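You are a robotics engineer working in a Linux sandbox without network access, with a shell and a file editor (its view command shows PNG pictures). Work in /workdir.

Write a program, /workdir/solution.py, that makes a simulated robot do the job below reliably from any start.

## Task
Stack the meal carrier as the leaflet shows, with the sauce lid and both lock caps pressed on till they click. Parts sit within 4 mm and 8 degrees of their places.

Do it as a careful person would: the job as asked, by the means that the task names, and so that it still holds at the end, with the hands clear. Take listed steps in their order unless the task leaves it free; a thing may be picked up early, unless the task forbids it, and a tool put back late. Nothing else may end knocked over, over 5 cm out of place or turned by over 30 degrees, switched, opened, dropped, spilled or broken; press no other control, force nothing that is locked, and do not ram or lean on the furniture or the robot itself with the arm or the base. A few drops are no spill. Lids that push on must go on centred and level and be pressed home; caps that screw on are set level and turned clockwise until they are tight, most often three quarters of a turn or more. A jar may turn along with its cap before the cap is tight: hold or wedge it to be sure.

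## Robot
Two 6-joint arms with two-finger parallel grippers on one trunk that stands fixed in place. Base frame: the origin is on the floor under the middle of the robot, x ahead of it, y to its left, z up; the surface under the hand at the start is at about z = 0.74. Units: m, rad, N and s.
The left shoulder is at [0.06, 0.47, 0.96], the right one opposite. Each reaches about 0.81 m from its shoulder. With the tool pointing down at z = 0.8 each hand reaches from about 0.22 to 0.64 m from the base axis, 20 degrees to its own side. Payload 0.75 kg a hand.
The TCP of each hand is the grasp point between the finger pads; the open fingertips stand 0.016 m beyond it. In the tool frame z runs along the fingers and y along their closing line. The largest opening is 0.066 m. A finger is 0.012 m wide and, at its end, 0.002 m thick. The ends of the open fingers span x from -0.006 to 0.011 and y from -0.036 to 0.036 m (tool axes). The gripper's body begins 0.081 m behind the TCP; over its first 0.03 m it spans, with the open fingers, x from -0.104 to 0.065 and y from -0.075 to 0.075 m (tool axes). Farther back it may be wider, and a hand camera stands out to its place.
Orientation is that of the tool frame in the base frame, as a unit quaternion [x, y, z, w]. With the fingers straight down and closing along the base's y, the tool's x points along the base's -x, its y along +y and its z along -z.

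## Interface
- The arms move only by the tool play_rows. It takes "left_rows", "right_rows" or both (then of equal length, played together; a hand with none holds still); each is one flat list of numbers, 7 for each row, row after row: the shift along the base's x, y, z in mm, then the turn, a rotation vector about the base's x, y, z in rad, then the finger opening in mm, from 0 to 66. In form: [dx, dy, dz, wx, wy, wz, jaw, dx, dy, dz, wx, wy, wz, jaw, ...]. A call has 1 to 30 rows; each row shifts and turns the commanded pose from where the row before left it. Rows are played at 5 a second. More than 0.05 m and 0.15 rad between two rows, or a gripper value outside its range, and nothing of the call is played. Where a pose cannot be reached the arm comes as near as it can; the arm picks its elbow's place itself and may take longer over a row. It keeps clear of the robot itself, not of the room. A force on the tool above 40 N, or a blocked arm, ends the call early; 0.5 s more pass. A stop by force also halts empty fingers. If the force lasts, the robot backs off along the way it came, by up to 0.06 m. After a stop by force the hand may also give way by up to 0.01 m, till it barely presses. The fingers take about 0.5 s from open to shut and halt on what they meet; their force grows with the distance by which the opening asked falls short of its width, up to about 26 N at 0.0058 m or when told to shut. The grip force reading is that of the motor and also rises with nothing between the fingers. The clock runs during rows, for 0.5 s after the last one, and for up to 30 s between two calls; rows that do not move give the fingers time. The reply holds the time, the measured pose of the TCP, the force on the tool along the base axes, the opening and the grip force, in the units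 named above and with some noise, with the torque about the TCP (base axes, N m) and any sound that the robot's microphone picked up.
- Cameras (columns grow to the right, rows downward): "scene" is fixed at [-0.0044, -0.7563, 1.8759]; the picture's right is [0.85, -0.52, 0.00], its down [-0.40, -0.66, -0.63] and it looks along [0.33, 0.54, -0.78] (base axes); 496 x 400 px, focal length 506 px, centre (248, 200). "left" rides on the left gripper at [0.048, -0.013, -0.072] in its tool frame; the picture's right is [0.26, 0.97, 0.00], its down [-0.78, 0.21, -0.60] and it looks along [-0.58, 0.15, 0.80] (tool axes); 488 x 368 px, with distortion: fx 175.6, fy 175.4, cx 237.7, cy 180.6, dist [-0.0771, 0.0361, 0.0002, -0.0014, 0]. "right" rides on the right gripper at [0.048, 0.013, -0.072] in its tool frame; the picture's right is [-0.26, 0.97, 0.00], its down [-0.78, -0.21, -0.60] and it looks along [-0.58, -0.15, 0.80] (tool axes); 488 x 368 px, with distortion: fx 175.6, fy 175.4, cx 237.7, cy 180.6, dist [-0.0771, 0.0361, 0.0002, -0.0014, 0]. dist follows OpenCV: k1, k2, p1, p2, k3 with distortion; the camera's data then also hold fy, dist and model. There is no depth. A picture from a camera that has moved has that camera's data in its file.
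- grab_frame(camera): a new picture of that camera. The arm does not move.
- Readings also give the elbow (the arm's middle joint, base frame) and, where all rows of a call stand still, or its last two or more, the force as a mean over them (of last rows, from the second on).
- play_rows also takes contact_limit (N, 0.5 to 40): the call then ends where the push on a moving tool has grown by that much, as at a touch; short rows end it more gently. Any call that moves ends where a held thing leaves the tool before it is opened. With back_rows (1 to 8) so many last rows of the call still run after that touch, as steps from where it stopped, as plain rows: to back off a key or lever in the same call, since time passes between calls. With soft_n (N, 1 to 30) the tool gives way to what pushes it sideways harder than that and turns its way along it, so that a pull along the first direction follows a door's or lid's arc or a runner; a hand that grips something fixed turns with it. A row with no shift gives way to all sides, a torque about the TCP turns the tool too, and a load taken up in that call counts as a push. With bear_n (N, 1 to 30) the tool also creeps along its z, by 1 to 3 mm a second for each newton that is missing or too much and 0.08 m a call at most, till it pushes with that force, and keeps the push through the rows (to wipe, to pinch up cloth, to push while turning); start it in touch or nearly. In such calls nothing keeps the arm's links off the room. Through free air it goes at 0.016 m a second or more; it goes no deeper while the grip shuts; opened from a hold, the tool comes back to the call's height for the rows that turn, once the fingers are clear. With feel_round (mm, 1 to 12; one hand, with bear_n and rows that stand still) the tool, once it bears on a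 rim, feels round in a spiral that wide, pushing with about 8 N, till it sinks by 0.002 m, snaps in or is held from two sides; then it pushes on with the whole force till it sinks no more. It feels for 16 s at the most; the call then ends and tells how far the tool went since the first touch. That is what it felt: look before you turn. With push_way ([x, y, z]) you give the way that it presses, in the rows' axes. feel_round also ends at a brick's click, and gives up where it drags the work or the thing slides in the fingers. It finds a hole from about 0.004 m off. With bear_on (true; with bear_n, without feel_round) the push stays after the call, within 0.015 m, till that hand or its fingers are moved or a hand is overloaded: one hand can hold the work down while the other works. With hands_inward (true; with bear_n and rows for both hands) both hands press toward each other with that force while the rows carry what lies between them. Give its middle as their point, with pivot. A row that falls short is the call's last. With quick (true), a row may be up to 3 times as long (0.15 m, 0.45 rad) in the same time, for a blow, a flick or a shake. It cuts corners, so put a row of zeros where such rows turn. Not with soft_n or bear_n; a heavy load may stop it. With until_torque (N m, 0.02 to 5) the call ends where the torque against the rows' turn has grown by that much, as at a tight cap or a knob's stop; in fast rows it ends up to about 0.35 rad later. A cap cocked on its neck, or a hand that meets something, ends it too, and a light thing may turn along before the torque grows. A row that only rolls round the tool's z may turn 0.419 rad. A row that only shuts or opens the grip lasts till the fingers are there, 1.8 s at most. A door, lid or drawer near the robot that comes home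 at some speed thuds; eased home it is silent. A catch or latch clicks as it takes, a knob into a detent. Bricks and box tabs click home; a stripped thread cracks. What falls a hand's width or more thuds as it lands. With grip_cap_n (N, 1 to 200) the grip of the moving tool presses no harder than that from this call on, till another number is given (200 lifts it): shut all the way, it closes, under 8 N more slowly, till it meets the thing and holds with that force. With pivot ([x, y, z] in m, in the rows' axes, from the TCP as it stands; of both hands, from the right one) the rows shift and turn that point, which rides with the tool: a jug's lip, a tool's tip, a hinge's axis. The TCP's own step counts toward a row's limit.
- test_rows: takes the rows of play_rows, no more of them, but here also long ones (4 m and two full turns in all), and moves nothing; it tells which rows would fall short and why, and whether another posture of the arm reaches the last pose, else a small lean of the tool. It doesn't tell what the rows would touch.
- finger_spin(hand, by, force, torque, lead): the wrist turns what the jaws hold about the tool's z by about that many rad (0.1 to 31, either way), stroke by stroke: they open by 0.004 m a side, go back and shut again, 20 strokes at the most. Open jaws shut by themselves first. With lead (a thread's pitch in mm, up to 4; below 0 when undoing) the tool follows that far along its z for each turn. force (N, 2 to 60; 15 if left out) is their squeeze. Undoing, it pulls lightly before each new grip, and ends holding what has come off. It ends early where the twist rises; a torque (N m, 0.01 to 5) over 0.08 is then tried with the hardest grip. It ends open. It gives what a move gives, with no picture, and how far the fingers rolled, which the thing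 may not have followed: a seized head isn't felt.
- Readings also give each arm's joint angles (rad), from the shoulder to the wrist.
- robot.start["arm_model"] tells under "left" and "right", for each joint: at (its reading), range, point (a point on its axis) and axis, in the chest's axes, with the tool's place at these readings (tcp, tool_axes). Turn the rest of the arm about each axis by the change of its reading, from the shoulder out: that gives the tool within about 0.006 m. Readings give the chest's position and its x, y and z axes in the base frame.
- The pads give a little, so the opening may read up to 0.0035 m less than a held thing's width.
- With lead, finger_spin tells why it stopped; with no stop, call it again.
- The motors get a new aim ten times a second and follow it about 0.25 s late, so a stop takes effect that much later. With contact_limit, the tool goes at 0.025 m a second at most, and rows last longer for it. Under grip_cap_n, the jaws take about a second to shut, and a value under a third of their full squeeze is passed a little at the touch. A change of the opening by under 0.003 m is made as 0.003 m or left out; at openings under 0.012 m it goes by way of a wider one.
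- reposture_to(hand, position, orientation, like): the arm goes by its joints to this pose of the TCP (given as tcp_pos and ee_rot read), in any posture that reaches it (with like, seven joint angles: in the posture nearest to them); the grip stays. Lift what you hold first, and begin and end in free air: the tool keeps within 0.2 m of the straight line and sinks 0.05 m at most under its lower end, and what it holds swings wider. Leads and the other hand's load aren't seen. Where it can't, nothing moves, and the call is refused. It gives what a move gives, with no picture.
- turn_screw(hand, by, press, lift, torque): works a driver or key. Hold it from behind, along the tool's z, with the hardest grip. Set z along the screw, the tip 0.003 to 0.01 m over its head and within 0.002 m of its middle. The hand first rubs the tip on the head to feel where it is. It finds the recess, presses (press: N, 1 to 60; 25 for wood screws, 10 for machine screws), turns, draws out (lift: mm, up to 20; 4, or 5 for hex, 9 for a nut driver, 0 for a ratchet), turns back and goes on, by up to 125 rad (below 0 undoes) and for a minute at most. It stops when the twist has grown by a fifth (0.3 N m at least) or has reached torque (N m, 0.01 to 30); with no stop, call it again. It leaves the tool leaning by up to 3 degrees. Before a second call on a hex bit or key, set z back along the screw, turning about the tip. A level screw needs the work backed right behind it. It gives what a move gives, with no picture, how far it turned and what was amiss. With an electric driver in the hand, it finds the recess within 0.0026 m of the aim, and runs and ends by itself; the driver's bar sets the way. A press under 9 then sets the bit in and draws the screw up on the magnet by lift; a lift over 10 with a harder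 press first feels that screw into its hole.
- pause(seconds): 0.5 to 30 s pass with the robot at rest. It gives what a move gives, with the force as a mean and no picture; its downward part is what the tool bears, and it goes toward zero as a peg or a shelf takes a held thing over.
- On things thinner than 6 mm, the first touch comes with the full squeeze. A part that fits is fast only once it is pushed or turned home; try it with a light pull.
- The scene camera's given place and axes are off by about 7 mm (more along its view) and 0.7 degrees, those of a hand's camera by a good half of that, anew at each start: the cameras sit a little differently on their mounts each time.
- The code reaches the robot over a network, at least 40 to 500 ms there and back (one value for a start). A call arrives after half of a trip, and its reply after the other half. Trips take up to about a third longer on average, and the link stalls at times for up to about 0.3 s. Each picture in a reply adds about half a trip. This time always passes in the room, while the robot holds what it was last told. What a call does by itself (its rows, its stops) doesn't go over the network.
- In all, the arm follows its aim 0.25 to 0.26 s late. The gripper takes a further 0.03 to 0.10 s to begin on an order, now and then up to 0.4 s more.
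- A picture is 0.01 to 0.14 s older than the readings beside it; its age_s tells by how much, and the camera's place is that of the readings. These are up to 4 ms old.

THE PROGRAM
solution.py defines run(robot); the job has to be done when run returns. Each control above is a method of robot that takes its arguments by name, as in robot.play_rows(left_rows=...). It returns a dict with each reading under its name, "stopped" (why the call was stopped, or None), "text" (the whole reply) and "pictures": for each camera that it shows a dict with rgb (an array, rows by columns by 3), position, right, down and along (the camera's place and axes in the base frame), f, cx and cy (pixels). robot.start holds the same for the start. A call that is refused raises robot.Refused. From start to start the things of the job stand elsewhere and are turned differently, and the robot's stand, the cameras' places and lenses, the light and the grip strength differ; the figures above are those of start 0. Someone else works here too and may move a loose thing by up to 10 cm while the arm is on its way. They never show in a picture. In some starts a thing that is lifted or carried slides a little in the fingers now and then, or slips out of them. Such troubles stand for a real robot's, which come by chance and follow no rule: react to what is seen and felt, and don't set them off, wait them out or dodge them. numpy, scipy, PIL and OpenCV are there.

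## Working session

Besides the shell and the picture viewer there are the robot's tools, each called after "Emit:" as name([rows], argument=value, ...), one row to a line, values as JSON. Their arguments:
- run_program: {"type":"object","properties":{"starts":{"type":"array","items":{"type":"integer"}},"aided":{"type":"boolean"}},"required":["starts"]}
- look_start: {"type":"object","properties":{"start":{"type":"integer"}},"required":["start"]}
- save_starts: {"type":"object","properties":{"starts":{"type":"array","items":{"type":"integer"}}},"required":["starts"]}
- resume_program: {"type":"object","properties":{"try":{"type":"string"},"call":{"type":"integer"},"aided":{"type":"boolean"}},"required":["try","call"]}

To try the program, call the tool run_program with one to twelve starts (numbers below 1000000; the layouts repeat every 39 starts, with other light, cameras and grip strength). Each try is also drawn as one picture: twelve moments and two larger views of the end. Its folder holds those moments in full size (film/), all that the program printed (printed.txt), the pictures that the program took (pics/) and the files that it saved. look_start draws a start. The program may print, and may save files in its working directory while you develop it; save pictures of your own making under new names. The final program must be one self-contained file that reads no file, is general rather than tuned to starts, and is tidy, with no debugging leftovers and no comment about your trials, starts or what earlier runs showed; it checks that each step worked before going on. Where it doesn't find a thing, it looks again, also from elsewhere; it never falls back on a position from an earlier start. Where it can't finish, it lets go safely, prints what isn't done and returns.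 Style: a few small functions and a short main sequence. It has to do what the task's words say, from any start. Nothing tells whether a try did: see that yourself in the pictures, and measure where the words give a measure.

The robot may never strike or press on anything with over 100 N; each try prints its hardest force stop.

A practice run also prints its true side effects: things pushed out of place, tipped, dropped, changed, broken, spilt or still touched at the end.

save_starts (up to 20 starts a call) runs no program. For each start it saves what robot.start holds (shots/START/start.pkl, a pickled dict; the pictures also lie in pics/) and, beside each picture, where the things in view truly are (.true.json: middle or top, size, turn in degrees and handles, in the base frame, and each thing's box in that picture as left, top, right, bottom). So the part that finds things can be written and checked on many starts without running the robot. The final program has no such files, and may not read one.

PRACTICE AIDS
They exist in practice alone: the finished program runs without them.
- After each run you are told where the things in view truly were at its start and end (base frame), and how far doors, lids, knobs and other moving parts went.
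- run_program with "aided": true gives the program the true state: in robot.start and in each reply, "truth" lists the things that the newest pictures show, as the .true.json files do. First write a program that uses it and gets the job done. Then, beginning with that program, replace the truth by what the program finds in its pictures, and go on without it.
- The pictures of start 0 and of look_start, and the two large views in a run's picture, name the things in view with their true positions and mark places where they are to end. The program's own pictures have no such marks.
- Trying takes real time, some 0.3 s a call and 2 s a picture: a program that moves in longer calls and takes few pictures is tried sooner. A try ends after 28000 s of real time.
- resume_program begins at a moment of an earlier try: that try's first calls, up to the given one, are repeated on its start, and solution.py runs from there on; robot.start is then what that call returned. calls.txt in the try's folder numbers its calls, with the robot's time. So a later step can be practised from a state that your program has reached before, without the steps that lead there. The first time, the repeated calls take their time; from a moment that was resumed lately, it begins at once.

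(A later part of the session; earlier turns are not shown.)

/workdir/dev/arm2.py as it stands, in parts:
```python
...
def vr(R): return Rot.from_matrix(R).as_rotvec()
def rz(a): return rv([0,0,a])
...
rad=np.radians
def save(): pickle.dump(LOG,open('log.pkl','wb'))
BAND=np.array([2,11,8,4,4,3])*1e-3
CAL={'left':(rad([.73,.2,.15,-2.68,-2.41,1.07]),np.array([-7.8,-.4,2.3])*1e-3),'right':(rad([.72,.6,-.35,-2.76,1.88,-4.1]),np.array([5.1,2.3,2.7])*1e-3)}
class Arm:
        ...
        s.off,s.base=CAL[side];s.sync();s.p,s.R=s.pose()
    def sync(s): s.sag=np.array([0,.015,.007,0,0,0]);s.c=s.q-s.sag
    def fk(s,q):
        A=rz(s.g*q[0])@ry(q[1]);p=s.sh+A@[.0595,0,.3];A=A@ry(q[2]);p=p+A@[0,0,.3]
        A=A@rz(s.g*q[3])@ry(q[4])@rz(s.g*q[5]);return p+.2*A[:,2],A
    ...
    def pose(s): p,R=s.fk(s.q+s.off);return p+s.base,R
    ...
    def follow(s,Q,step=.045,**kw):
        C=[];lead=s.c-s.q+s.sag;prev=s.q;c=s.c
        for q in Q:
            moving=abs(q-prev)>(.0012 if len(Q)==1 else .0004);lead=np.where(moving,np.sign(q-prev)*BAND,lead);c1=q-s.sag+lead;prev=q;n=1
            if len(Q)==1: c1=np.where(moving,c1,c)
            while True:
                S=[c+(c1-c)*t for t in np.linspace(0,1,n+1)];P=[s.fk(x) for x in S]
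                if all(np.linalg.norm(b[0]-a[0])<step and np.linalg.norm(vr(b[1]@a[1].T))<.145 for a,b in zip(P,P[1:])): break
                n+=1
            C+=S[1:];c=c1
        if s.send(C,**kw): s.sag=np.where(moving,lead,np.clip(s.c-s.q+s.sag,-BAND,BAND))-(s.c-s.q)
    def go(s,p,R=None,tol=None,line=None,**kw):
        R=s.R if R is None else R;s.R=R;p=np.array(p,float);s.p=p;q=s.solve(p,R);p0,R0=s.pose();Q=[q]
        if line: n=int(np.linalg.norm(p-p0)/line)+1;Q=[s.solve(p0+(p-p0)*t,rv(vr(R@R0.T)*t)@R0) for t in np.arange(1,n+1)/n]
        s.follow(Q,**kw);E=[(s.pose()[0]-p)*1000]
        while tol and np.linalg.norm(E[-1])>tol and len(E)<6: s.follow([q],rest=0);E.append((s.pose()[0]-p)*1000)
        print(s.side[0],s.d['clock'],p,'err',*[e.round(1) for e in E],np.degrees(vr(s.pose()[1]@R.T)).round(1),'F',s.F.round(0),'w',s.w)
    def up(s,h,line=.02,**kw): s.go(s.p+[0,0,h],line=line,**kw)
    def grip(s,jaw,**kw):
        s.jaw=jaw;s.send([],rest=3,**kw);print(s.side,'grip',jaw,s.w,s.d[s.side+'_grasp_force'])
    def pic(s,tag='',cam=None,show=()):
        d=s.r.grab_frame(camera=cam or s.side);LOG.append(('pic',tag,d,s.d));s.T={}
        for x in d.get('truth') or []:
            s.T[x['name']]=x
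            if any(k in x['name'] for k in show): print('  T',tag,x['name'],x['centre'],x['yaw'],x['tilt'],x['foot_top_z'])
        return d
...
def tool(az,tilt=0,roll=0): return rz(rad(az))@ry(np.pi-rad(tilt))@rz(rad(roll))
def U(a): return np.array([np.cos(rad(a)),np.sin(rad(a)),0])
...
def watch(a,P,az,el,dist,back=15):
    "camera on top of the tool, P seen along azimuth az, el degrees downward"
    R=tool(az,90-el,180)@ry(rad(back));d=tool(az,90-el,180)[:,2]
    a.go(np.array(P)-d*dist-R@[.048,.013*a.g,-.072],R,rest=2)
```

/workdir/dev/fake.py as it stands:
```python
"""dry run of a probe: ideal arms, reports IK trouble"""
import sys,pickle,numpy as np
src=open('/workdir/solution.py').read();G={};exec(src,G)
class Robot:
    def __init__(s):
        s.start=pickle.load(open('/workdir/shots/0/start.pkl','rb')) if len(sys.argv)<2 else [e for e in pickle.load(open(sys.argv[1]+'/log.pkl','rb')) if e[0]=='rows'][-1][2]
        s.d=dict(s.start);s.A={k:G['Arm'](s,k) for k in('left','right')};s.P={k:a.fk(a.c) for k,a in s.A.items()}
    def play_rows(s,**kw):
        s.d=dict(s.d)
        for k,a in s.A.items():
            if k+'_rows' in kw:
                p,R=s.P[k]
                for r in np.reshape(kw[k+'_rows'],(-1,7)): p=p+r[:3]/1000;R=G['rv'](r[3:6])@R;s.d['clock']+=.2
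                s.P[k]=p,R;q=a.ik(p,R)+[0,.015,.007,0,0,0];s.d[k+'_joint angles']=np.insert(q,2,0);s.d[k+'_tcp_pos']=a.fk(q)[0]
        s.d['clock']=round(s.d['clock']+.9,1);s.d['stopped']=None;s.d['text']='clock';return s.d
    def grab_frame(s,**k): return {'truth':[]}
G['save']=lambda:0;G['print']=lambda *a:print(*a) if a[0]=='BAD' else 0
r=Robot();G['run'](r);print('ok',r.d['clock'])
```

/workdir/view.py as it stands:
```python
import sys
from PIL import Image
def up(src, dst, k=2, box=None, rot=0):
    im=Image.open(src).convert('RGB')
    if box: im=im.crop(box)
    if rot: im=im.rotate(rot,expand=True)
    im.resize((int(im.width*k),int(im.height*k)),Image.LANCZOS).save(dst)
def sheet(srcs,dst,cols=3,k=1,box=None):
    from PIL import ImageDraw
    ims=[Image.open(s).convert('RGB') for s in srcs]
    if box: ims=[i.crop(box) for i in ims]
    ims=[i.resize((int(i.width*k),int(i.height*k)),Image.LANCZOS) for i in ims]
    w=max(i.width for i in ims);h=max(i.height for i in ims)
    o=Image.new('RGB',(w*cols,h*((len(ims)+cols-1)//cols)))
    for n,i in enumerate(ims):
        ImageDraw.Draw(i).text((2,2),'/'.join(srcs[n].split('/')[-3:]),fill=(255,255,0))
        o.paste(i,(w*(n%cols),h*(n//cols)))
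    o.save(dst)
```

```bash
cd /workdir && head -30 runs/009_start0/printed.txt | cut -c1-250; python -c "
from view import *
import glob
f=sorted(glob.glob('runs/009_start0/pics/*.png'))[3:];print(len(f))
sheet([f[i] for i in (0,1,2,4,5,6,9,10,12)],'v/a.png',3,1.3)"
```

```text
r 2.0 [ 0.3  -0.3   1.08] err [-0.6 -0.2  1.2] [ 0.1 -0.1 -0.3] F [2. 1. 1.] w 0.066
l 4.7 [0.364 0.036 0.933] err [-1.1  0.8 -4.3] [ 0.2  0.2 -0. ] F [-3.  4. -0.] w 0.066
l 8.7 [0.364 0.036 0.823] err [ 0.1 -2.3  1.4] [ 1.3  2.2 -4.4] [-0.1  0.3  0.6] [0. 0. 0.] F [ 1. -1. -2.] w 0.066
l 10.4 [0.364 0.036 0.783] err [-0.9 -2.6  3.4] [-0.7 -0.3 -0.1] F [ 0. -0.  2.] w 0.066
left grip 0 0.017 25.7
l 16.0 [0.364 0.036 0.983] err [-0.5 -1.5 -2.9] [ 0.7  0.4 -0. ] F [-4.  4. -2.] w 0.017
  T handle own carrier handle [0.363, 0.036, 0.957] -65.0 2 [0.933, 0.981]
l 19.3 [0.33 0.03 1.  ] err [-0.2  0.  -4.3] [-0.3  0.3 -0.2] F [ 3. -4. -1.] w 0.017
r 24.6 [ 0.317  -0.0505  1.0034] err [ 2.  -1.  -4.9] [-0.4 -0.1 -0. ] F [0. 0. 1.] w 0.066
  T handle side carrier handle [0.327, 0.029, 0.974] 0.0 2 [0.951, 0.996]
r 30.3 [ 0.3  -0.3   1.08] err [-3.2  0.6  4.1] [ 0.4 -0.5  0.3] F [ 0.  1. -1.] w 0.066
l 33.6 [0.33  0.42  0.984] err [-3.6  0.3  7.8] [ 0.5 -1.2  0.1] F [ 3. -1. -0.] w 0.017
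l 38.6 [0.33  0.42  0.804] err [-1.2 -0.5 -3.2] [-1.5  1.6  0.4] [ 1.2 -0.7 -1.1] [-0.  -0.1 -0.2] F [-2.  0. -0.] w 0.017
l 40.1 [0.33  0.42  0.784] err [-0.4  0.5  0.7] [0.  0.1 0.2] F [-0.  0.  6.] w 0.017
left grip 66 0.0658 0.1
l 44.2 [0.33  0.42  1.034] err [1.  2.8 0.6] [ 0.1 -0.2  0. ] F [ 0. -1. -2.] w 0.0658
  T handle down carrier handle [0.328, 0.42, 0.762] 0.0 0 [0.74, 0.784]
r 48.4 [ 0.4831 -0.0595  1.019 ] err [ 2.8 -1.3 -7.4] [-0.5  0.2 -0.5] F [-5. -2. -1.] w 0.066
r 55.6 [ 0.4751 -0.0299  0.9433] err [ 0.5  1.1 -1.9] [-1.3 -0.1 -5.5] [-0.6 -0.5  1.6] [0.5 2.6 6.4] [-1.3 -0.7 -5.9] [0.1 0.3 2.5] [-0. -0.  0.] F [-4. -3. -0.] w 0.066
r 62.7 [ 0.4672 -0.0003  0.9176] err [-0.8  1.3  3.7] [0.7 0.9 0.6] [ 0.1 -1.2 -1.8] [ 1.2 -0.   2.4] [ 1.2 -0.3 -1.2] [-0.4 -0.6 -1.6] [-0.1  0.1  0. ] F [ 4.  2. -1.] w 0.066
right grip 0 0.0075 25.8
  T rod carrier frame [0.534, 0.021, 0.839] 16.0 0 [0.74, 0.938]
r 67.7 [ 0.4672 -0.0003  0.9576] err [ -0.9  -1.3 -15. ] [-1.8  1.7 -0.5] F [ 5.  4. -5.] w 0.0077
  T rod up carrier frame [0.526, 0.019, 0.859] 16.0 6 [0.752, 0.966]
   !! stopped in row 5 (right hand): the held thing left the tool; the commanded pose is now the measured one ['stopped in row 5 (right hand): the held thing left the tool; the commanded pose is now the measured one']
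r 70.7 [ 0.299  -0.0031  0.9576] err [106.8   4.    3.5] [ 0.2 -0.8  9.8] F [-1. -0. -0.] w 0.0
  T rod there carrier frame [0.5, 0.012, 0.839] 15.0 0 [0.74, 0.938]
r 75.4 [ 0.299  -0.0031  0.9176] err [-1.2 -0.2 -2.1] [0.1 0.2 0.2] F [ 1.  2. -0.] w 0.0
right grip 66 0.066 0.1
r 79.2 [ 0.299  -0.049   0.9561] err [2.  2.2 2.5] [-0.4  0.2 -0.3] F [ 2.  2. -1.] w 0.066
14
```

View /workdir/v/a.png

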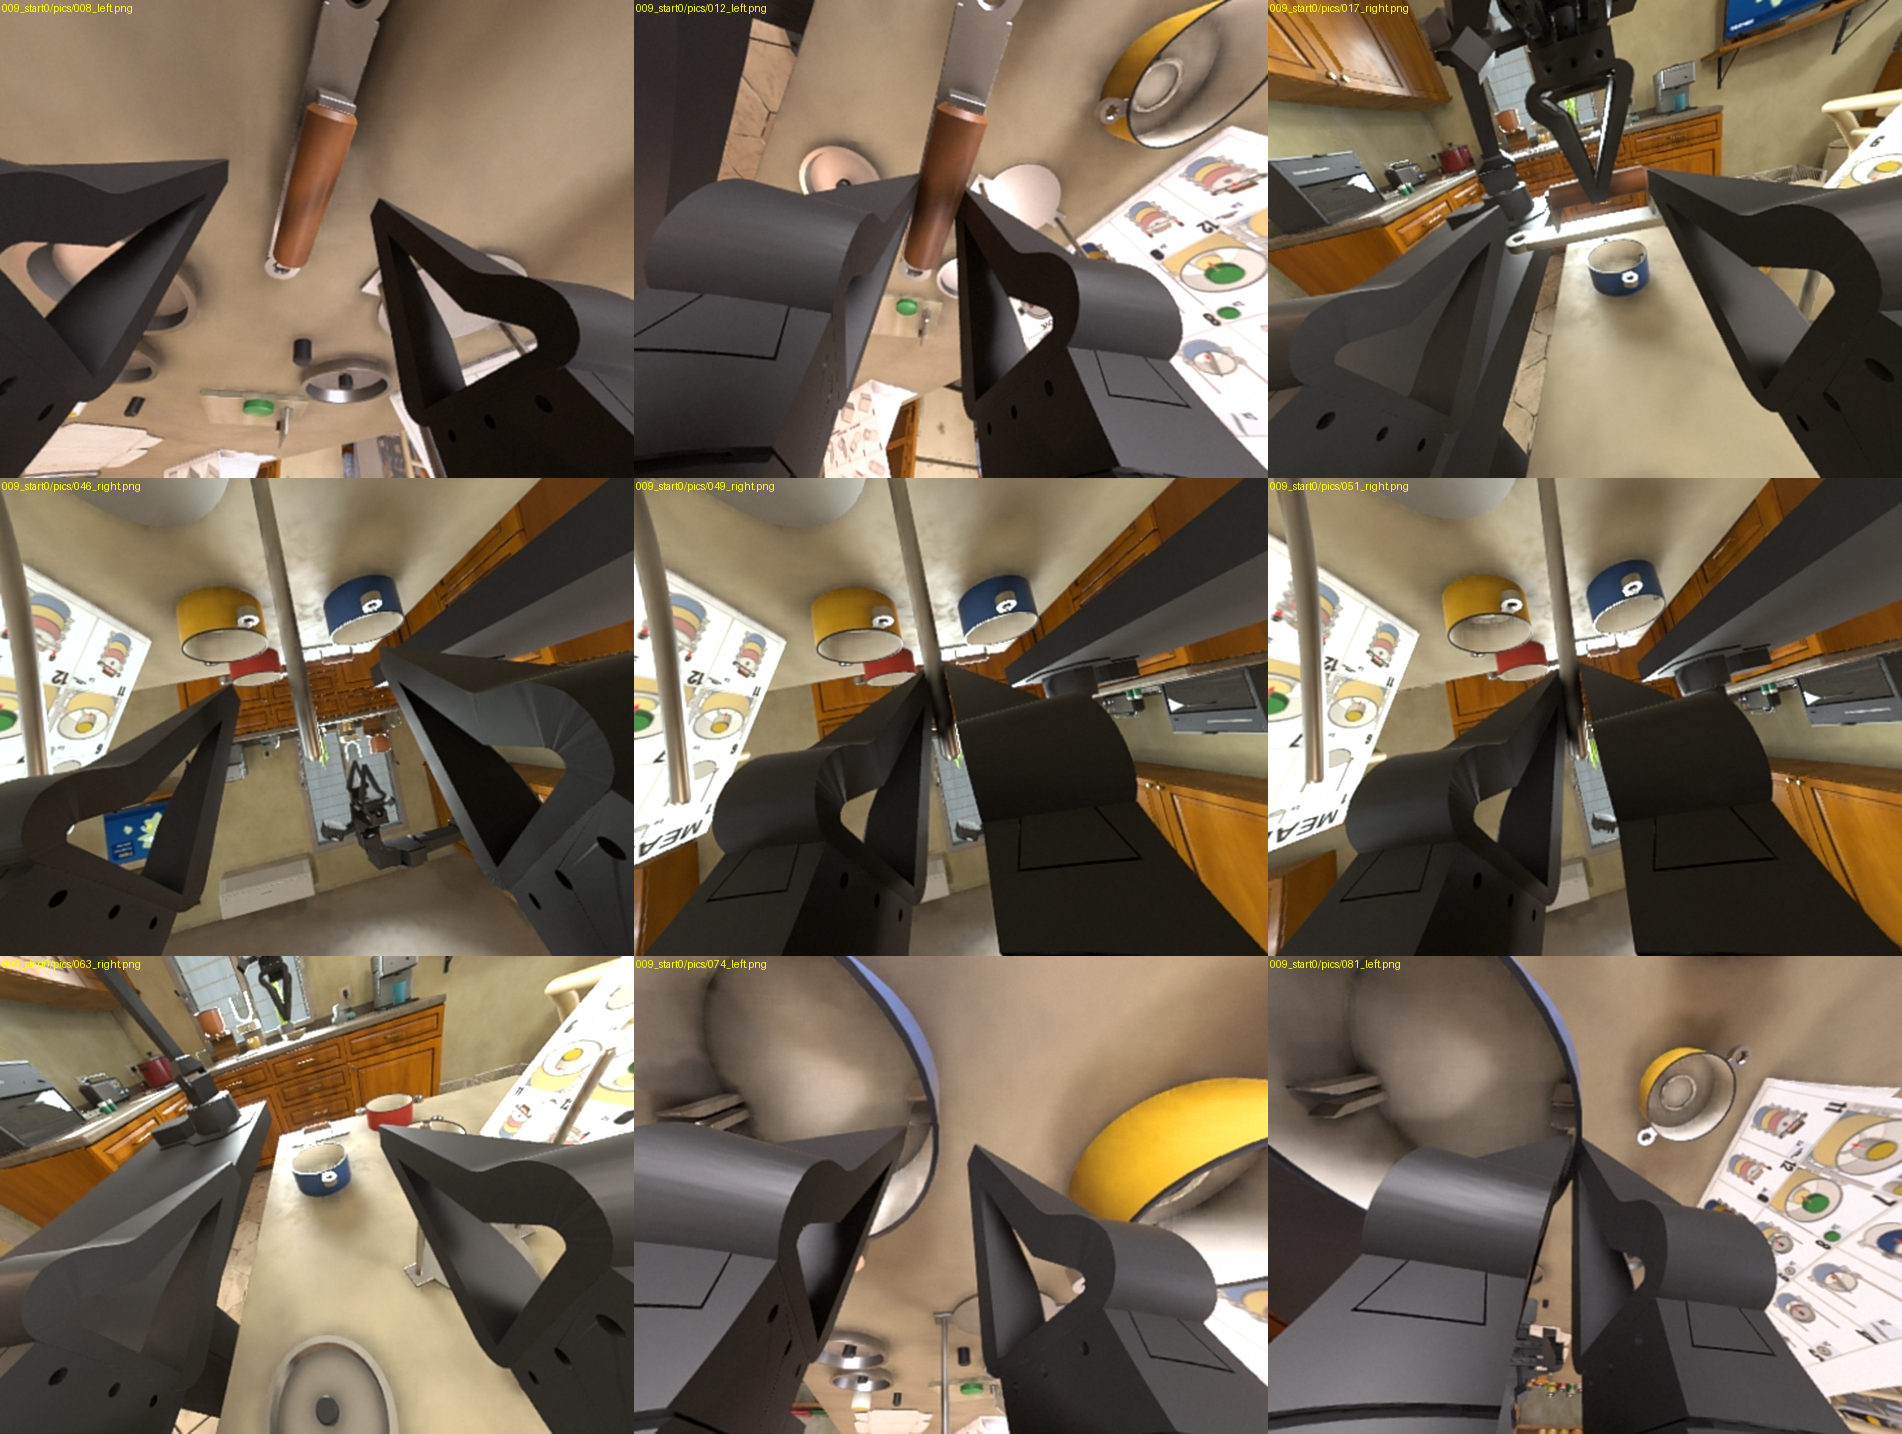

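```bash
cd /workdir && python - <<'E'
import pickle,numpy as np
np.set_printoptions(precision=1,suppress=True,linewidth=200)
L=pickle.load(open('runs/009_start0/log.pkl','rb'))
for side in('right','left'):
  pc=None
  for e in L:
    if e[0]=='rows' and e[1]==side:
        _,_,d,c,q0,q,odd=e
        if pc is not None: print(side[0],'%5.1f'%d['clock'],'dc',' '.join('%7.1f'%x for x in (c-pc)*1e3),'| dq',' '.join('%7.1f'%x for x in (q-q0)*1e3),'| c-q',' '.join('%6.1f'%x for x in (c-q)*1e3))
        pc=c
E
```

```text
r  24.6 dc   102.4   643.9   403.7  2278.7  -257.7   433.1 | dq    91.6   633.7   401.2  2271.2  -255.2   421.6 | c-q    8.8  -12.4    4.3   10.7   -8.4    2.6
r  30.3 dc   -95.6  -652.2  -416.4 -2280.0   261.4  -433.5 | dq   -84.1  -643.9  -401.1 -2271.1   257.3  -425.2 | c-q   -2.8  -20.7  -11.0    1.8   -4.3   -5.7
r  48.4 dc  -110.6   908.9  -767.0   874.7  -288.9 -1468.0 | dq  -113.3   895.8  -761.7   861.5  -290.2 -1469.6 | c-q   -0.1   -7.6  -16.4   15.0   -3.0   -4.0
r  49.8 dc    62.1    80.3   106.4    50.0  -149.8  -113.1 | dq    58.9    87.9    83.8    51.7  -149.0  -114.2 | c-q    3.1  -15.2    6.3   13.3   -3.8   -2.9
r  50.9 dc     0.0   -29.6     6.7    -9.7     0.0     0.0 | dq    -0.1    -0.9    12.6     0.6    -1.9    -8.5 | c-q    3.2  -43.9    0.4    3.0   -1.9    5.6
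r  52.0 dc     0.0    -6.7   -21.9    -2.3     0.0     9.6 | dq     0.5   -14.2     0.4    -6.9    -2.5    14.1 | c-q    2.7  -36.4  -21.9    7.5    0.6    1.1
r  53.2 dc     0.0    29.5    -6.3    12.6     7.2   -10.5 | dq     0.8     5.8   -20.6     8.7     8.4    -5.0 | c-q    1.9  -12.7   -7.6   11.4   -0.6   -4.3
r  54.3 dc    -4.7     1.7    30.3   -12.1   -12.8     0.0 | dq    -0.6     1.3    33.3    -2.2   -18.3   -14.0 | c-q   -2.2  -12.3  -10.7    1.5    4.8    9.7
r  55.6 dc    -1.4     0.0   -35.1    -1.9    21.4    14.6 | dq    -0.9    -1.3   -24.7    -4.6    17.5    20.7 | c-q   -2.6  -11.0  -21.1    4.1    8.7    3.5
r  57.2 dc    57.1    72.2   -37.0    20.5   -70.0     4.1 | dq    55.7    67.2   -40.0    10.7   -60.4     9.5 | c-q   -1.3   -6.1  -18.1   13.9   -0.9   -1.9
r  58.3 dc    -6.7     4.9    19.0     1.8    -1.6   -11.4 | dq    -2.3     3.7     5.9     7.7    -9.7   -13.7 | c-q   -5.7   -4.9   -5.1    8.0    7.2    0.3
r  59.4 dc     0.0     1.3   -19.0   -13.9    16.0    14.2 | dq    -2.2     3.9    -2.9    -7.3    11.6     7.1 | c-q   -3.5   -7.5  -21.2    1.3   11.6    7.5
r  60.5 dc     3.6   -24.6     0.0     9.4   -11.6     0.0 | dq     0.4    -1.6   -10.1    -1.6     2.8    12.2 | c-q   -0.3  -30.5  -11.2   12.3   -2.8   -4.7
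r  61.6 dc     1.4     0.0    15.9     2.9    -6.4   -11.0 | dq    -0.2     1.6    10.1     5.5    -9.9   -14.0 | c-q    1.3  -32.0   -5.4    9.7    0.8   -1.7
r  62.7 dc     1.6    -2.6     0.0   -10.6    11.6     9.0 | dq     1.4    -2.6     4.6    -2.7     2.3     1.1 | c-q    1.6  -32.0  -10.0    1.8   10.1    6.3
r  65.1 dc     0.0     0.0     0.0     0.0     0.0     0.0 | dq    -1.0     0.2    -1.2    -1.3     2.5     2.2 | c-q    2.6  -32.2   -8.7    3.1    7.6    4.1
r  67.7 dc     1.2   -40.3   -77.7   -36.0    64.4    89.8 | dq     3.1   -18.4   -66.5   -50.4    66.0   113.6 | c-q    0.7  -54.2  -19.9   17.5    6.0  -19.7
r  70.7 dc   299.7  -534.4   886.6   225.6  -644.6   -23.0 | dq    87.1  -257.4   411.1    85.0  -256.6   -76.6 | c-q  213.3 -331.2  455.7  158.0 -382.1   33.9
r  75.4 dc     0.4   101.9    50.3   170.0   -47.2  -204.1 | dq   211.3  -199.5   508.4   338.4  -421.5  -183.6 | c-q    2.4  -29.8   -2.5  -10.4   -7.8   13.4
r  77.3 dc     0.0     0.0     0.0     0.0     0.0     0.0 | dq     2.9    -1.2    -0.0    -7.7    -7.7    12.7 | c-q   -0.5  -28.6   -2.4   -2.7   -0.1    0.7
r  79.2 dc   -81.7  -175.2    99.7  -138.0    87.3   104.3 | dq   -78.5  -170.9    81.6  -154.2    89.7   127.3 | c-q   -3.7  -32.9   15.6   13.6   -2.5  -22.4
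r  83.7 dc  -401.8  -420.9     0.0  -668.7   553.5  2054.9 | dq  -404.8  -435.6    14.2  -658.2   558.5  2035.5 | c-q   -0.7  -18.2    1.4    3.1   -7.5   -2.9
r  87.6 dc   124.6   698.1   133.7  1581.0   105.5    80.1 | dq   124.7   678.6   133.0  1576.9    84.4    86.8 | c-q   -0.8    1.4    2.2    7.2   13.6   -9.7
l   6.6 dc    -0.8   106.2   183.6    -0.2  -286.2    -0.3 | dq     0.8   114.9   145.9     1.9  -260.8    -3.2 | c-q   -0.3  -12.7    8.2    1.6  -11.4   -0.4
l   7.6 dc    -4.0   -30.7    21.7    -8.0   -17.4     6.0 | dq    -5.4    -1.2    23.3    -3.9   -20.1     1.6 | c-q    1.0  -42.2    6.6   -2.5   -8.7    4.0
l   8.7 dc     7.8    -7.5   -17.6     9.8    10.7     1.3 | dq     3.6    -9.0    -0.7     2.0     3.8     1.6 | c-q    5.3  -40.6  -10.3    5.3   -1.8    3.8
l  10.4 dc     0.3    87.4    36.6    -0.2   -94.4    -0.2 | dq     3.7    56.1    26.3     2.0   -95.5     0.7 | c-q    1.9   -9.4   -0.0    3.1   -0.7    2.9
l  12.9 dc     0.0     0.0     0.0     0.0     0.0     0.0 | dq     1.0     1.4     0.9    -0.0    -0.3     3.0 | c-q    0.9  -10.9   -0.9    3.1   -0.4   -0.1
l  16.0 dc    -4.0  -160.8  -392.2    -2.2   557.6    -6.0 | dq    -1.4  -141.5  -404.5    -3.9   571.0    -1.4 | c-q   -1.8  -30.1   11.3    4.9  -13.8   -4.7
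l  19.3 dc    60.8  -111.1   107.2     2.2   -24.5  1197.8 | dq    54.3   -94.1   114.2     8.9   -37.0  1186.2 | c-q    4.8  -47.1    4.3   -1.9   -1.3    6.9
l  33.6 dc  -832.0  -822.4  1176.8   -15.2  -352.0  -830.9 | dq  -817.3  -853.6  1180.1   -21.0  -342.6  -808.3 | c-q  -10.0  -16.0    1.1    3.9  -10.7  -15.8
l  36.2 dc   -10.8   433.6   284.2    21.8  -677.3   -16.7 | dq   -13.4   423.0   284.4    25.8  -681.4   -29.1 | c-q   -7.4   -5.4    0.9   -0.1   -6.6   -3.4
l  37.2 dc     6.6   -33.4     0.0   -20.0    12.1    18.4 | dq     0.0   -15.5     4.5   -16.8     6.0    15.8 | c-q   -0.9  -23.3   -3.6   -3.4   -0.5   -0.7
l  38.6 dc     2.6    26.1   -16.1    12.7    -9.9    -9.3 | dq     4.2     9.6    -7.0     5.0    -7.6    -4.7 | c-q   -2.5   -6.7  -12.7    4.4   -2.8   -5.3
l  40.1 dc    -5.7    60.5    26.7    -0.2   -68.6     7.4 | dq    -3.1    58.3    10.3    -0.1   -63.5     3.0 | c-q   -5.1   -4.5    3.7    4.2   -7.9   -0.9
l  41.8 dc     0.0     0.0     0.0     0.0     0.0     0.0 | dq    -3.0     1.5     2.5     5.0    -4.0    -0.0 | c-q   -2.0   -6.0    1.3   -0.8   -3.9   -0.9
l  44.2 dc     5.4  -499.3  -449.7    -8.0   916.6    -7.6 | dq    -4.0  -479.0  -438.1    -8.0   912.2    -9.1 | c-q    7.4  -26.4  -10.3   -0.8    0.5    0.5
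l  91.6 dc   459.2   501.2  -251.0     8.0  -233.7 -1199.8 | dq   464.5   485.2  -247.1    -1.9  -235.1 -1183.6 | c-q    2.1  -10.4  -14.2    9.1    1.9  -15.7
l  93.5 dc    -9.3   166.4   160.5     4.8  -311.4   -16.3 | dq    -7.9   173.7   134.5     2.9  -307.2   -21.8 | c-q    0.7  -17.7   11.8   11.0   -2.3  -10.2
l  94.6 dc     6.6   -29.4    10.1     1.9    -4.2    11.5 | dq     2.8    -4.4    11.4     0.1    -4.1    13.7 | c-q    4.6  -42.7   10.5   12.7   -2.3  -12.3
l  95.7 dc     0.0    -3.0   -17.4     1.7     0.0   -14.2 | dq     2.6    -7.6    -0.3     2.0    -3.2   -15.3 | c-q    1.9  -38.1   -6.6   12.5    0.9  -11.1
l  96.9 dc    -4.2    26.6     0.0     0.0     7.9    13.2 | dq    -0.3     2.2    -1.9    -0.1     6.8    10.8 | c-q   -1.9  -13.7   -4.7   12.6    2.0   -8.7
l  98.0 dc    -2.5     2.4     0.0     0.0   -11.7    -9.6 | dq    -1.9     0.2     0.8     0.0    -8.0     0.1 | c-q   -2.6  -11.4   -5.5   12.5   -1.7  -18.4
l  99.2 dc     0.0     2.3     0.0     0.0    12.3    -3.7 | dq     0.8     8.6    -4.6    -2.1    14.0    -6.1 | c-q   -3.4  -17.8   -0.9   14.6   -3.4  -16.0
l 100.8 dc    -1.5    79.5    36.2     1.9  -124.8     8.4 | dq    -2.6    75.9    30.6     2.0  -128.5     2.3 | c-q   -2.2  -14.2    4.7   14.4    0.3   -9.9
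l 103.0 dc     0.0     0.0     0.0     0.0     0.0     0.0 | dq    -0.4     1.2     0.4    -0.1    -0.7    10.7 | c-q   -1.8  -15.5    4.2   14.5    1.0  -20.7
l 105.0 dc     1.6   -83.8   -35.1    -0.1    99.4    -5.9 | dq     0.2   -56.5   -19.9    -1.8    90.3   -10.0 | c-q   -0.5  -42.8  -11.0   16.3   10.1  -16.5
l 108.9 dc     1.4  -255.8  -349.4     1.7   600.7    -0.6 | dq    -1.4  -261.7  -339.2     7.0   598.9    -8.3 | c-q    2.3  -36.9  -21.1   11.0   12.0   -8.7
```

```bash
cd /workdir && python - <<'E'
import re
s=open('dev/arm2.py').read()
s=s.replace("BAND=np.array([2,11,8,4,4,3])*1e-3","BAND=np.array([2,12,8,4,4,4])*1e-3")
s=s.replace("s.sag=np.array([0,.015,.007,0,0,0]);s.c=s.q-s.sag","s.sag=np.array([0,.02,.005,0,0,0]);s.c=s.q-s.sag")
s=s.replace("""        while tol and np.linalg.norm(E[-1])>tol and len(E)<6: s.follow([q],rest=0);E.append((s.pose()[0]-p)*1000)
""","""        while tol and np.linalg.norm(E[-1]*[1,1,.25])>tol and len(E)<6: s.nudge(p-s.pose()[0],vr(R@s.pose()[1].T));E.append((s.pose()[0]-p)*1000)
""")
s=s.replace("    def up(s","""    def jac(s):
        p,R=s.fk(s.q+s.off);return np.array([np.r_[a-p,vr(B@R.T)]/1e-5 for a,B in (s.fk(s.q+s.off+d*1e-5) for d in np.eye(6))]).T
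    def nudge(s,dp,dw):
        W=1/np.array([.0003,.0003,.002,.008,.008,.006]);J=s.jac()*W[:,None];e=np.r_[dp,dw]*W;best=None
        for use,pen in (([0,3,4,5],0),([0,1,3,4,5],4),([0,2,3,4,5],5),([0,1,2,3,4,5],9)):
            dq=np.zeros(6);dq[use]=np.linalg.lstsq(J[:,use],e,rcond=None)[0];c=((J@dq-e)**2).sum()+pen
            if best is None or c<best[0]: best=c,dq
        s.follow([s.q+best[1]],rest=1)
    def up(s""")
s=s.replace("(.0012 if len(Q)==1","(.0008 if len(Q)==1")
s=s.replace("""s.sag=np.where(moving,lead,np.clip(s.c-s.q+s.sag,-BAND,BAND))-(s.c-s.q)""","""s.sag+=np.where(moving,.6*(lead-(s.c-s.q+s.sag)),0)""")
open('dev/arm2.py','w').write(s)
E
cat > dev/p2.py <<'E'
def run(robot):
  try:
    L=Arm(robot,'left');R=Arm(robot,'right')
    rod=np.array([.5,.012,.80])-U(15)*.071;Q=tool(51,45,0);p=rod-Q[:,2]*.002
    R.go([.3,-.2,1.0],tool(60,40,90));R.go(p-Q[:,2]*.07+Z*.05,Q);R.go(p-Q[:,2]*.04,tol=1.5);R.go(p,line=.015,tol=1);R.grip(0);R.pic('rod',show=['frame'])
    R.go(p+[-.07,0,0],line=.01);R.pic('drag',show=['frame'])
    R.go([.30,.0,.80],tool(36,45,0),line=.01);R.pic('drag',show=['frame'])
    R.go([.30,.0,.80],tool(60,45,0),line=.01);R.pic('turn',show=['frame'])
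    R.grip(66);R.go(R.p-R.R[:,2]*.06,line=.02);R.pic('frame',show=['frame'])
    R.go([.28,-.2,1.02],tool(60,40,90))
    L.go([.36,.06,1.0],tool(-90,10,0))
    watch(R,[.36,.0,.98],90,5,.19,45);R.pic('pot side',show=['frame','blue'])
    watch(R,[.36,.0,.98],90,30,.19,45);R.pic('pot side',show=['frame','blue'])
    watch(R,[.36,.0,.98],60,40,.19,45);R.pic('pot side',show=['frame','blue'])
  finally: save()
E
cat dev/arm2.py dev/p2.py > solution.py; python dev/fake.py runs/009_start0; tail -2 runs/009_start0/calls.txt
```

```text
BAD [ 0.4127 -0.0295  0.8297] [ 0.9036  0.5557  1.8144 -2.538   0.0168  2.5476]
63 109.2 s grab_frame
64 109.9 s grab_frameTraceback (most recent call last):
  File "/workdir/dev/fake.py", line 18, in <module>
    r=Robot();G['run'](r);print('ok',r.d['clock'])
              ~~~~~~~~^^^
  File "<string>", line 95, in run
  File "<string>", line 61, in go
  File "<string>", line 34, in solve
RuntimeError
```

```bash
cd /workdir && cat > dev/p2.py <<'E'
def run(robot):
  try:
    L=Arm(robot,'left');R=Arm(robot,'right')
    rod=np.array([.5,.012,.895])-U(15)*.071;Q=tool(85,60,0);p=rod+Q[:,2]*.018
    R.go([.3,-.2,1.0],tool(60,40,90));R.go(p-Q[:,2]*.10+Z*.03,Q);R.go(p-Q[:,2]*.06,tol=1.5);R.go(p,line=.015,tol=1);R.grip(0);R.pic('rod',show=['frame'])
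    R.up(.03,.008);R.pic('lift',show=['frame'])
    R.go(R.p+[-.07,0,0],line=.012);R.pic('drag',show=['frame'])
    Q=tool(70,60,0);R.go(np.array([.30,.0,.925])+Q[:,2]*.018,Q,line=.01);R.pic('drag',show=['frame'])
    R.up(-.03,.008);R.pic('down',show=['frame'])
    R.grip(66);R.go(R.p-R.R[:,2]*.08,line=.02);R.pic('frame',show=['frame'])
    R.go([.28,-.2,1.02],tool(60,40,90))
    L.go([.36,.06,1.0],tool(-90,10,0))
    watch(R,[.36,.0,.98],90,5,.19,45);R.pic('pot side',show=['frame','blue'])
    watch(R,[.36,.0,.98],90,30,.19,45);R.pic('pot side',show=['frame','blue'])
    watch(R,[.36,.0,.98],60,40,.19,45);R.pic('pot side',show=['frame','blue'])
  finally: save()
E
cat dev/arm2.py dev/p2.py > solution.py; python dev/fake.py runs/009_start0
```

```text
BAD [ 0.3139 -0.0538  1.0606] [1.0171 0.0535 2.3207 3.103  0.8911 0.0269]Traceback (most recent call last):
  File "/workdir/dev/fake.py", line 18, in <module>
    r=Robot();G['run'](r);print('ok',r.d['clock'])
              ~~~~~~~~^^^
  File "<string>", line 105, in run
  File "<string>", line 90, in watch
  File "<string>", line 61, in go
  File "<string>", line 34, in solve
RuntimeError
```

```bash
cd /workdir && sed -i 's/,.19,45)/,.17,8)/' dev/p2.py && cat dev/arm2.py dev/p2.py > solution.py; python dev/fake.py runs/009_start0
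```

```text
BAD [ 0.3014 -0.0754  1.0104] [ 1.0176 -0.1007  2.198   0.6631  0.0408  2.4632]Traceback (most recent call last):
  File "/workdir/dev/fake.py", line 18, in <module>
    r=Robot();G['run'](r);print('ok',r.d['clock'])
              ~~~~~~~~^^^
  File "<string>", line 105, in run
  File "<string>", line 90, in watch
  File "<string>", line 61, in go
  File "<string>", line 34, in solve
RuntimeError
```

```bash
cd /workdir && sed -i 's/,.17,8)/,.19,8)/; s/L.go(\[.36,.06,1.0\],tool(-90,10,0))/L.go([.371,.056,1.005],tool(18,0,0))/; s/\[.36,.0,.98\],60,40/[.371,.0,.96],115,40/; s/\[.36,.0,.98\]/[.371,.0,.96]/' dev/p2.py && cat dev/arm2.py dev/p2.py > solution.py; python dev/fake.py runs/009_start0
```

```text
ok 157.9
```

Emit:
resume_program(try="009_start0", call=64, aided=true)

```text
start 0: the program ran to its end; ended at 161 s after 28 calls; force stops 0; side effects: cantina blue is still touched; picture: runs/010_start0/film.png
truly, at the start (base frame, m): carrier frame middle [0.535, 0.021, 0.839], turned 15.0 degrees; blue carrier pot middle [0.328, 0.234, 0.767], turned -77.0 degrees; yellow carrier pot middle [0.535, 0.222, 0.767], turned -124.0 degrees; red carrier pot middle [0.518, 0.421, 0.767], turned 176.0 degrees; carrier lid middle [0.312, -0.123, 0.748], turned -87.0 degrees; carrier lid middle [0.579, -0.147, 0.748], turned 0.0 degrees; carrier lid middle [0.325, -0.267, 0.748], turned 4.0 degrees; pot divider middle [0.604, -0.316, 0.766], turned -60.0 degrees; sauce tub middle [0.318, -0.412, 0.754], turned 57.0 degrees; carrier handle middle [0.364, 0.036, 0.762], turned -65.0 degrees; sauce lid middle [0.539, -0.292, 0.754], turned 122.0 degrees; lock cap middle [0.481, -0.113, 0.75], turned -116.0 degrees; lock cap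 middle [0.396, -0.422, 0.75], turned 42.0 degrees; meal carrier leaflet middle [0.764, 0.06, 0.873], turned -87.0 degrees
truly, at the end (base frame, m): carrier frame middle [0.358, -0.007, 0.839], turned -3.0 degrees; blue carrier pot middle [0.384, 0.001, 0.985], turned 29.0 degrees; yellow carrier pot middle [0.535, 0.222, 0.767], turned -124.0 degrees; red carrier pot middle [0.518, 0.421, 0.767], turned 176.0 degrees; carrier lid middle [0.312, -0.123, 0.748], turned -87.0 degrees; carrier lid middle [0.579, -0.147, 0.748], turned 0.0 degrees; carrier lid middle [0.325, -0.267, 0.748], turned 4.0 degrees; pot divider middle [0.604, -0.316, 0.766], turned -60.0 degrees; sauce tub middle [0.318, -0.412, 0.754], turned 57.0 degrees; carrier handle middle [0.328, 0.42, 0.762], turned 0.0 degrees; sauce lid middle [0.539, -0.292, 0.754], turned 122.0 degrees; lock cap middle [0.481, -0.113, 0.75], turned -116.0 degrees; lock cap middle [0.396, -0.422, 0.75], turned 42.0 degrees; drying board middle [0.56, -0.341, 0.751], turned -60.0 degrees; meal carrier leaflet middle [0.764, 0.06, 0.873], turned -87.0 degrees
r 113.8 [ 0.3 -0.2  1. ] err [-0.6  1.4  0.9] [ 0.8 -0.6 -0.6] F [2. 1. 0.] w 0.066
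r 117.9 [ 0.4252 -0.0771  0.966 ] err [ 0.7 -2.4 -3.3] [0.6 0.3 0.6] F [-3. -2.  0.] w 0.066
r 121.9 [ 0.4282 -0.0426  0.916 ] err [-2.   1.  -2.3] [ 2.  -0.4 -0.9] [ 0.2  0.3 -2.1] [0.1 0.5 0. ] F [-3. -1.  0.] w 0.066
r 125.0 [0.4328 0.0092 0.886 ] err [0.2 1.7 0.8] [ 0.5 -0.5 -1.1] [0.1 0.  0.3] F [-3. -2.  1.] w 0.066
right grip 0 0.002 26.0
  T rod carrier frame [0.5, 0.012, 0.839] 15.0 0 [0.74, 0.938]
r 129.3 [0.4328 0.0092 0.916 ] err [ -1.5  -2.6 -14.6] [-1.5  2.  -0.5] F [-1.  0. -7.] w 0.0022
  T lift carrier frame [0.494, 0.007, 0.85] 14.0 5 [0.744, 0.956]
r 132.1 [0.3628 0.0092 0.916 ] err [ 1.8 -0.8 -0.5] [-0.1 -0.5 -0.1] F [ 4.  4. -5.] w 0.0
  T drag carrier frame [0.429, -0.002, 0.841] 12.0 1 [0.74, 0.942]
r 135.0 [0.3053 0.0146 0.916 ] err [-1.2 -0.1  1.8] [0.5 0.1 0.4] F [ 3.  4. -5.] w 0.0
  T drag carrier frame [0.363, -0.01, 0.842] -1.0 2 [0.74, 0.944]
r 137.5 [0.3053 0.0146 0.886 ] err [-8.   8.7 21.6] [ 3.  -1.2  1.3] F [-3. -2. 11.] w 0.0
  T down carrier frame [0.358, -0.007, 0.839] -3.0 0 [0.74, 0.938]
right grip 66 0.066 0.1
r 142.0 [ 0.2816 -0.0505  0.926 ] err [ 3.6 -2.4 -2.9] [-0.7 -0.  -0.5] F [ 2.  2. -2.] w 0.066
  T frame carrier frame [0.358, -0.007, 0.839] -3.0 0 [0.74, 0.938]
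r 146.8 [ 0.28 -0.2   1.02] err [ 3.2 -1.5  6. ] [ 1.4 -1.8 -1.1] F [2. 2. 0.] w 0.066
l 150.8 [0.371 0.056 1.005] err [0.4 1.1 7.1] [ 1.8 -0.3 -0.2] F [-5.  5. -4.] w 0.0022
r 154.8 [ 0.358  -0.1149  0.9324] err [ 3.8  2.  -3. ] [-0.2 -0.7 -0.4] F [-2. -1.  1.] w 0.066
  T pot side carrier frame [0.358, -0.007, 0.839] -3.0 0 [0.74, 0.938]
  T pot side blue carrier pot [0.384, 0.001, 0.985] 29.0 2 [0.953, 1.016]
r 157.5 [ 0.358  -0.1158  0.9835] err [ 1.1 -1.  -1.1] [-0.3 -0.2 -0.3] F [-0. -0. -2.] w 0.066
  T pot side carrier frame [0.358, -0.007, 0.839] -3.0 0 [0.74, 0.938]
  T pot side blue carrier pot [0.384, 0.001, 0.985] 29.0 2 [0.953, 1.016]
r 160.1 [ 0.4057 -0.1051  1.0033] err [ 1.1 -4.  -4.1] [-0.6  0.3  0. ] F [-3. -1. -0.] w 0.066
  T pot side carrier frame [0.358, -0.007, 0.839] -3.0 0 [0.74, 0.938]
  T pot side blue carrier pot [0.384, 0.001, 0.985] 29.0 2 [0.953, 1.016]
```

```bash
cd /workdir && python -c "
from view import *
import glob
f=sorted(glob.glob('runs/010_start0/pics/*.png'));print(f)
sheet(f[-9:-8]+f[-7:-6]+f[-6:-5]+f[-3:],'v/a.png',3,1.3)"
```

```text
['runs/010_start0/pics/083_right.png', 'runs/010_start0/pics/094_right.png', 'runs/010_start0/pics/096_right.png', 'runs/010_start0/pics/099_right.png', 'runs/010_start0/pics/101_right.png', 'runs/010_start0/pics/103_right.png', 'runs/010_start0/pics/107_right.png', 'runs/010_start0/pics/112_right.png', 'runs/010_start0/pics/114_right.png', 'runs/010_start0/pics/117_right.png']
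```

View /workdir/v/a.png

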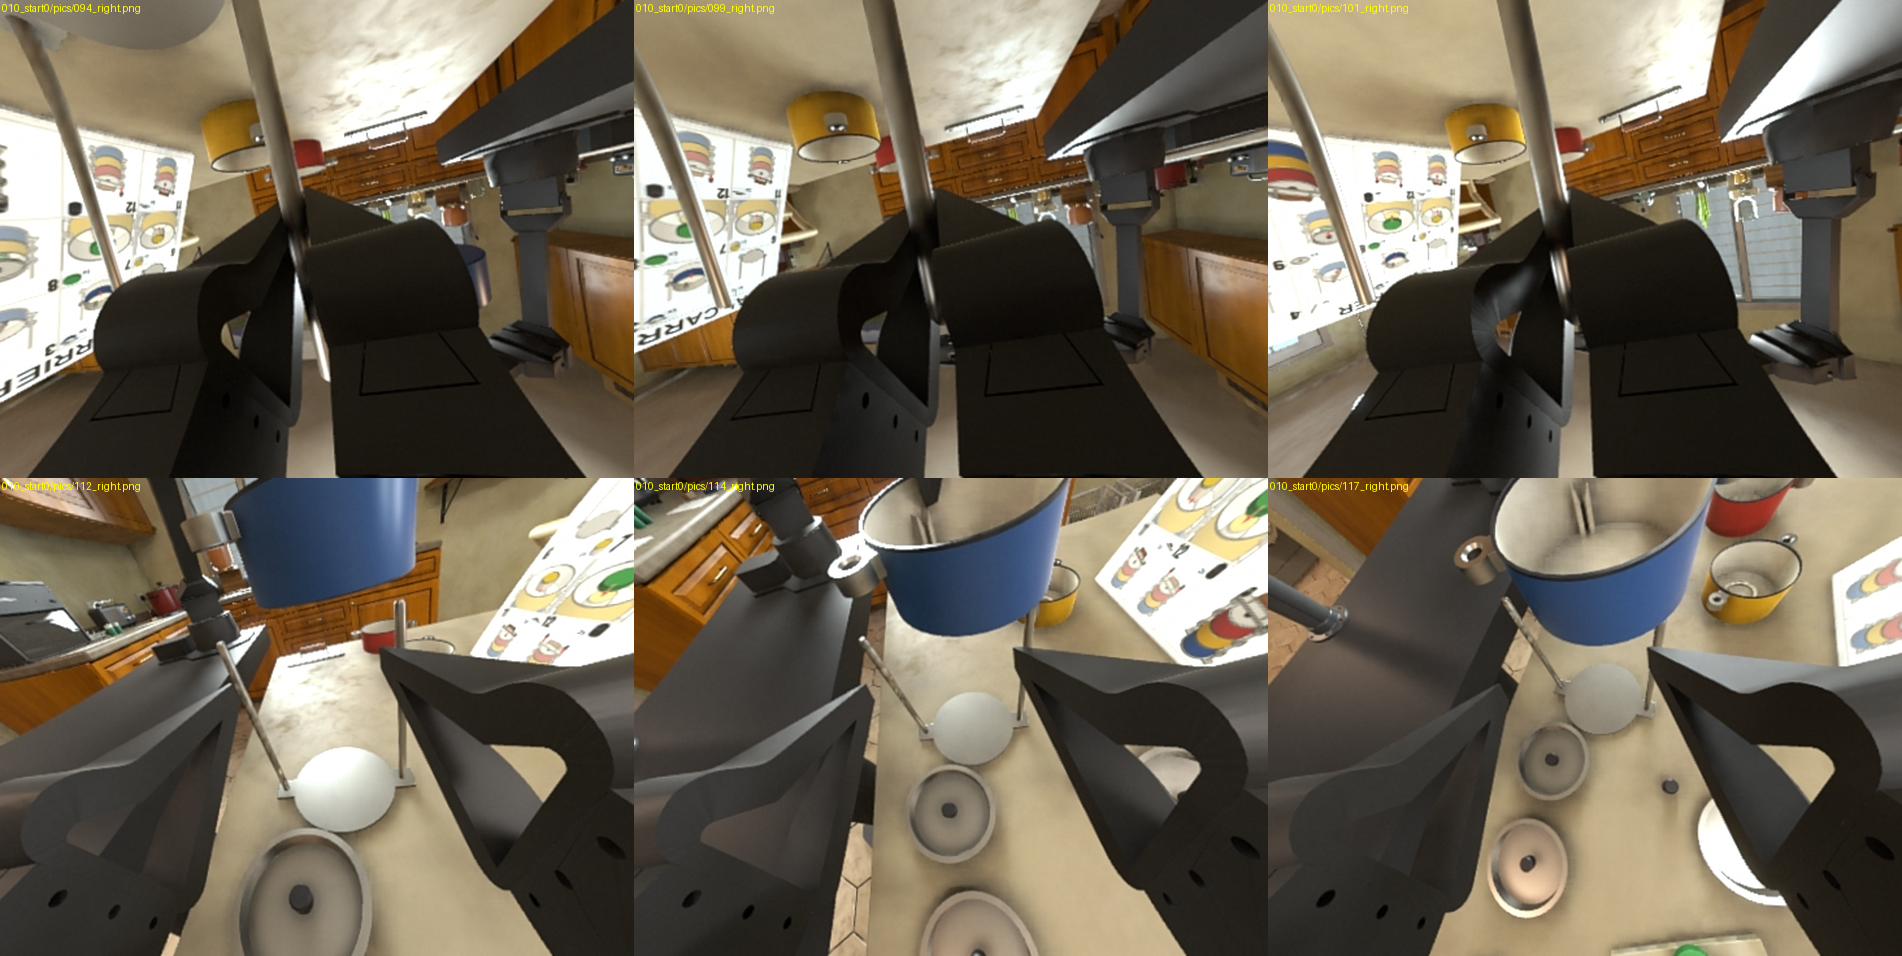

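```bash
cd /workdir && cat >> dev/arm2.py <<'E'
def align(A,O,name,xy,yaw=None,z=None,tol=.7,n=2,tag=''):
    for i in range(n):
        O.pic(tag,show=[name,'frame']);t=O.T.get(name)
        if t is None: A.pic(tag,show=[name,'frame']);t=A.T[name]
        p,R=A.pose();c=np.array(t['centre']);dy=0 if yaw is None else (yaw-t['yaw']+90)%180-90
        c1=np.array([*xy,c[2] if z is None or i<n-1 else c[2]+z-t['foot_top_z'][0]]);D=rz(rad(dy))
        A.go(c1+D@(p-c),D@A.R,tol=tol,line=.02)
E
cat > dev/p3.py <<'E'
def run(robot):
  try:
    L=Arm(robot,'left');R=Arm(robot,'right');L.R=tool(18,0,0)
    watch(R,[.358,-.007,.94],90,25,.19,12)
    F=np.array([.358,-.007]);N='blue carrier pot'
    align(L,R,N,F,-3,z=.918);R.pic('above',show=['frame','blue']);p0=L.p
    for off in ([0,0,0],[.003,0,0],[0,.005,0],[-.007,0,0]):
        L.go(p0+off,tol=.7);R.pic('off',show=['frame','blue']);L.up(-.03,.004,contact_limit=12);R.pic('in',show=['frame','blue']);L.go(p0+off,line=.008)
    R.pic('f');f=R.T['carrier frame'];align(L,R,N,f['centre'][:2],f['yaw'],n=1)
    L.up(-.03,.004,contact_limit=12);R.pic('in',show=['frame','blue']);L.up(-.135,.008);R.pic('low',show=['frame','blue']);L.up(-.015,.004,contact_limit=8);R.pic('low',show=['frame','blue'])
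    L.grip(20);L.up(.06,.015);L.go(L.p+[-.02,.1,.1],line=.04);R.pic('end',show=['frame','blue'])
  finally: save()
E
cat dev/arm2.py dev/p3.py > solution.py; tail -1 runs/010_start0/calls.txt
```

```text
92 160.4 s grab_frame
```

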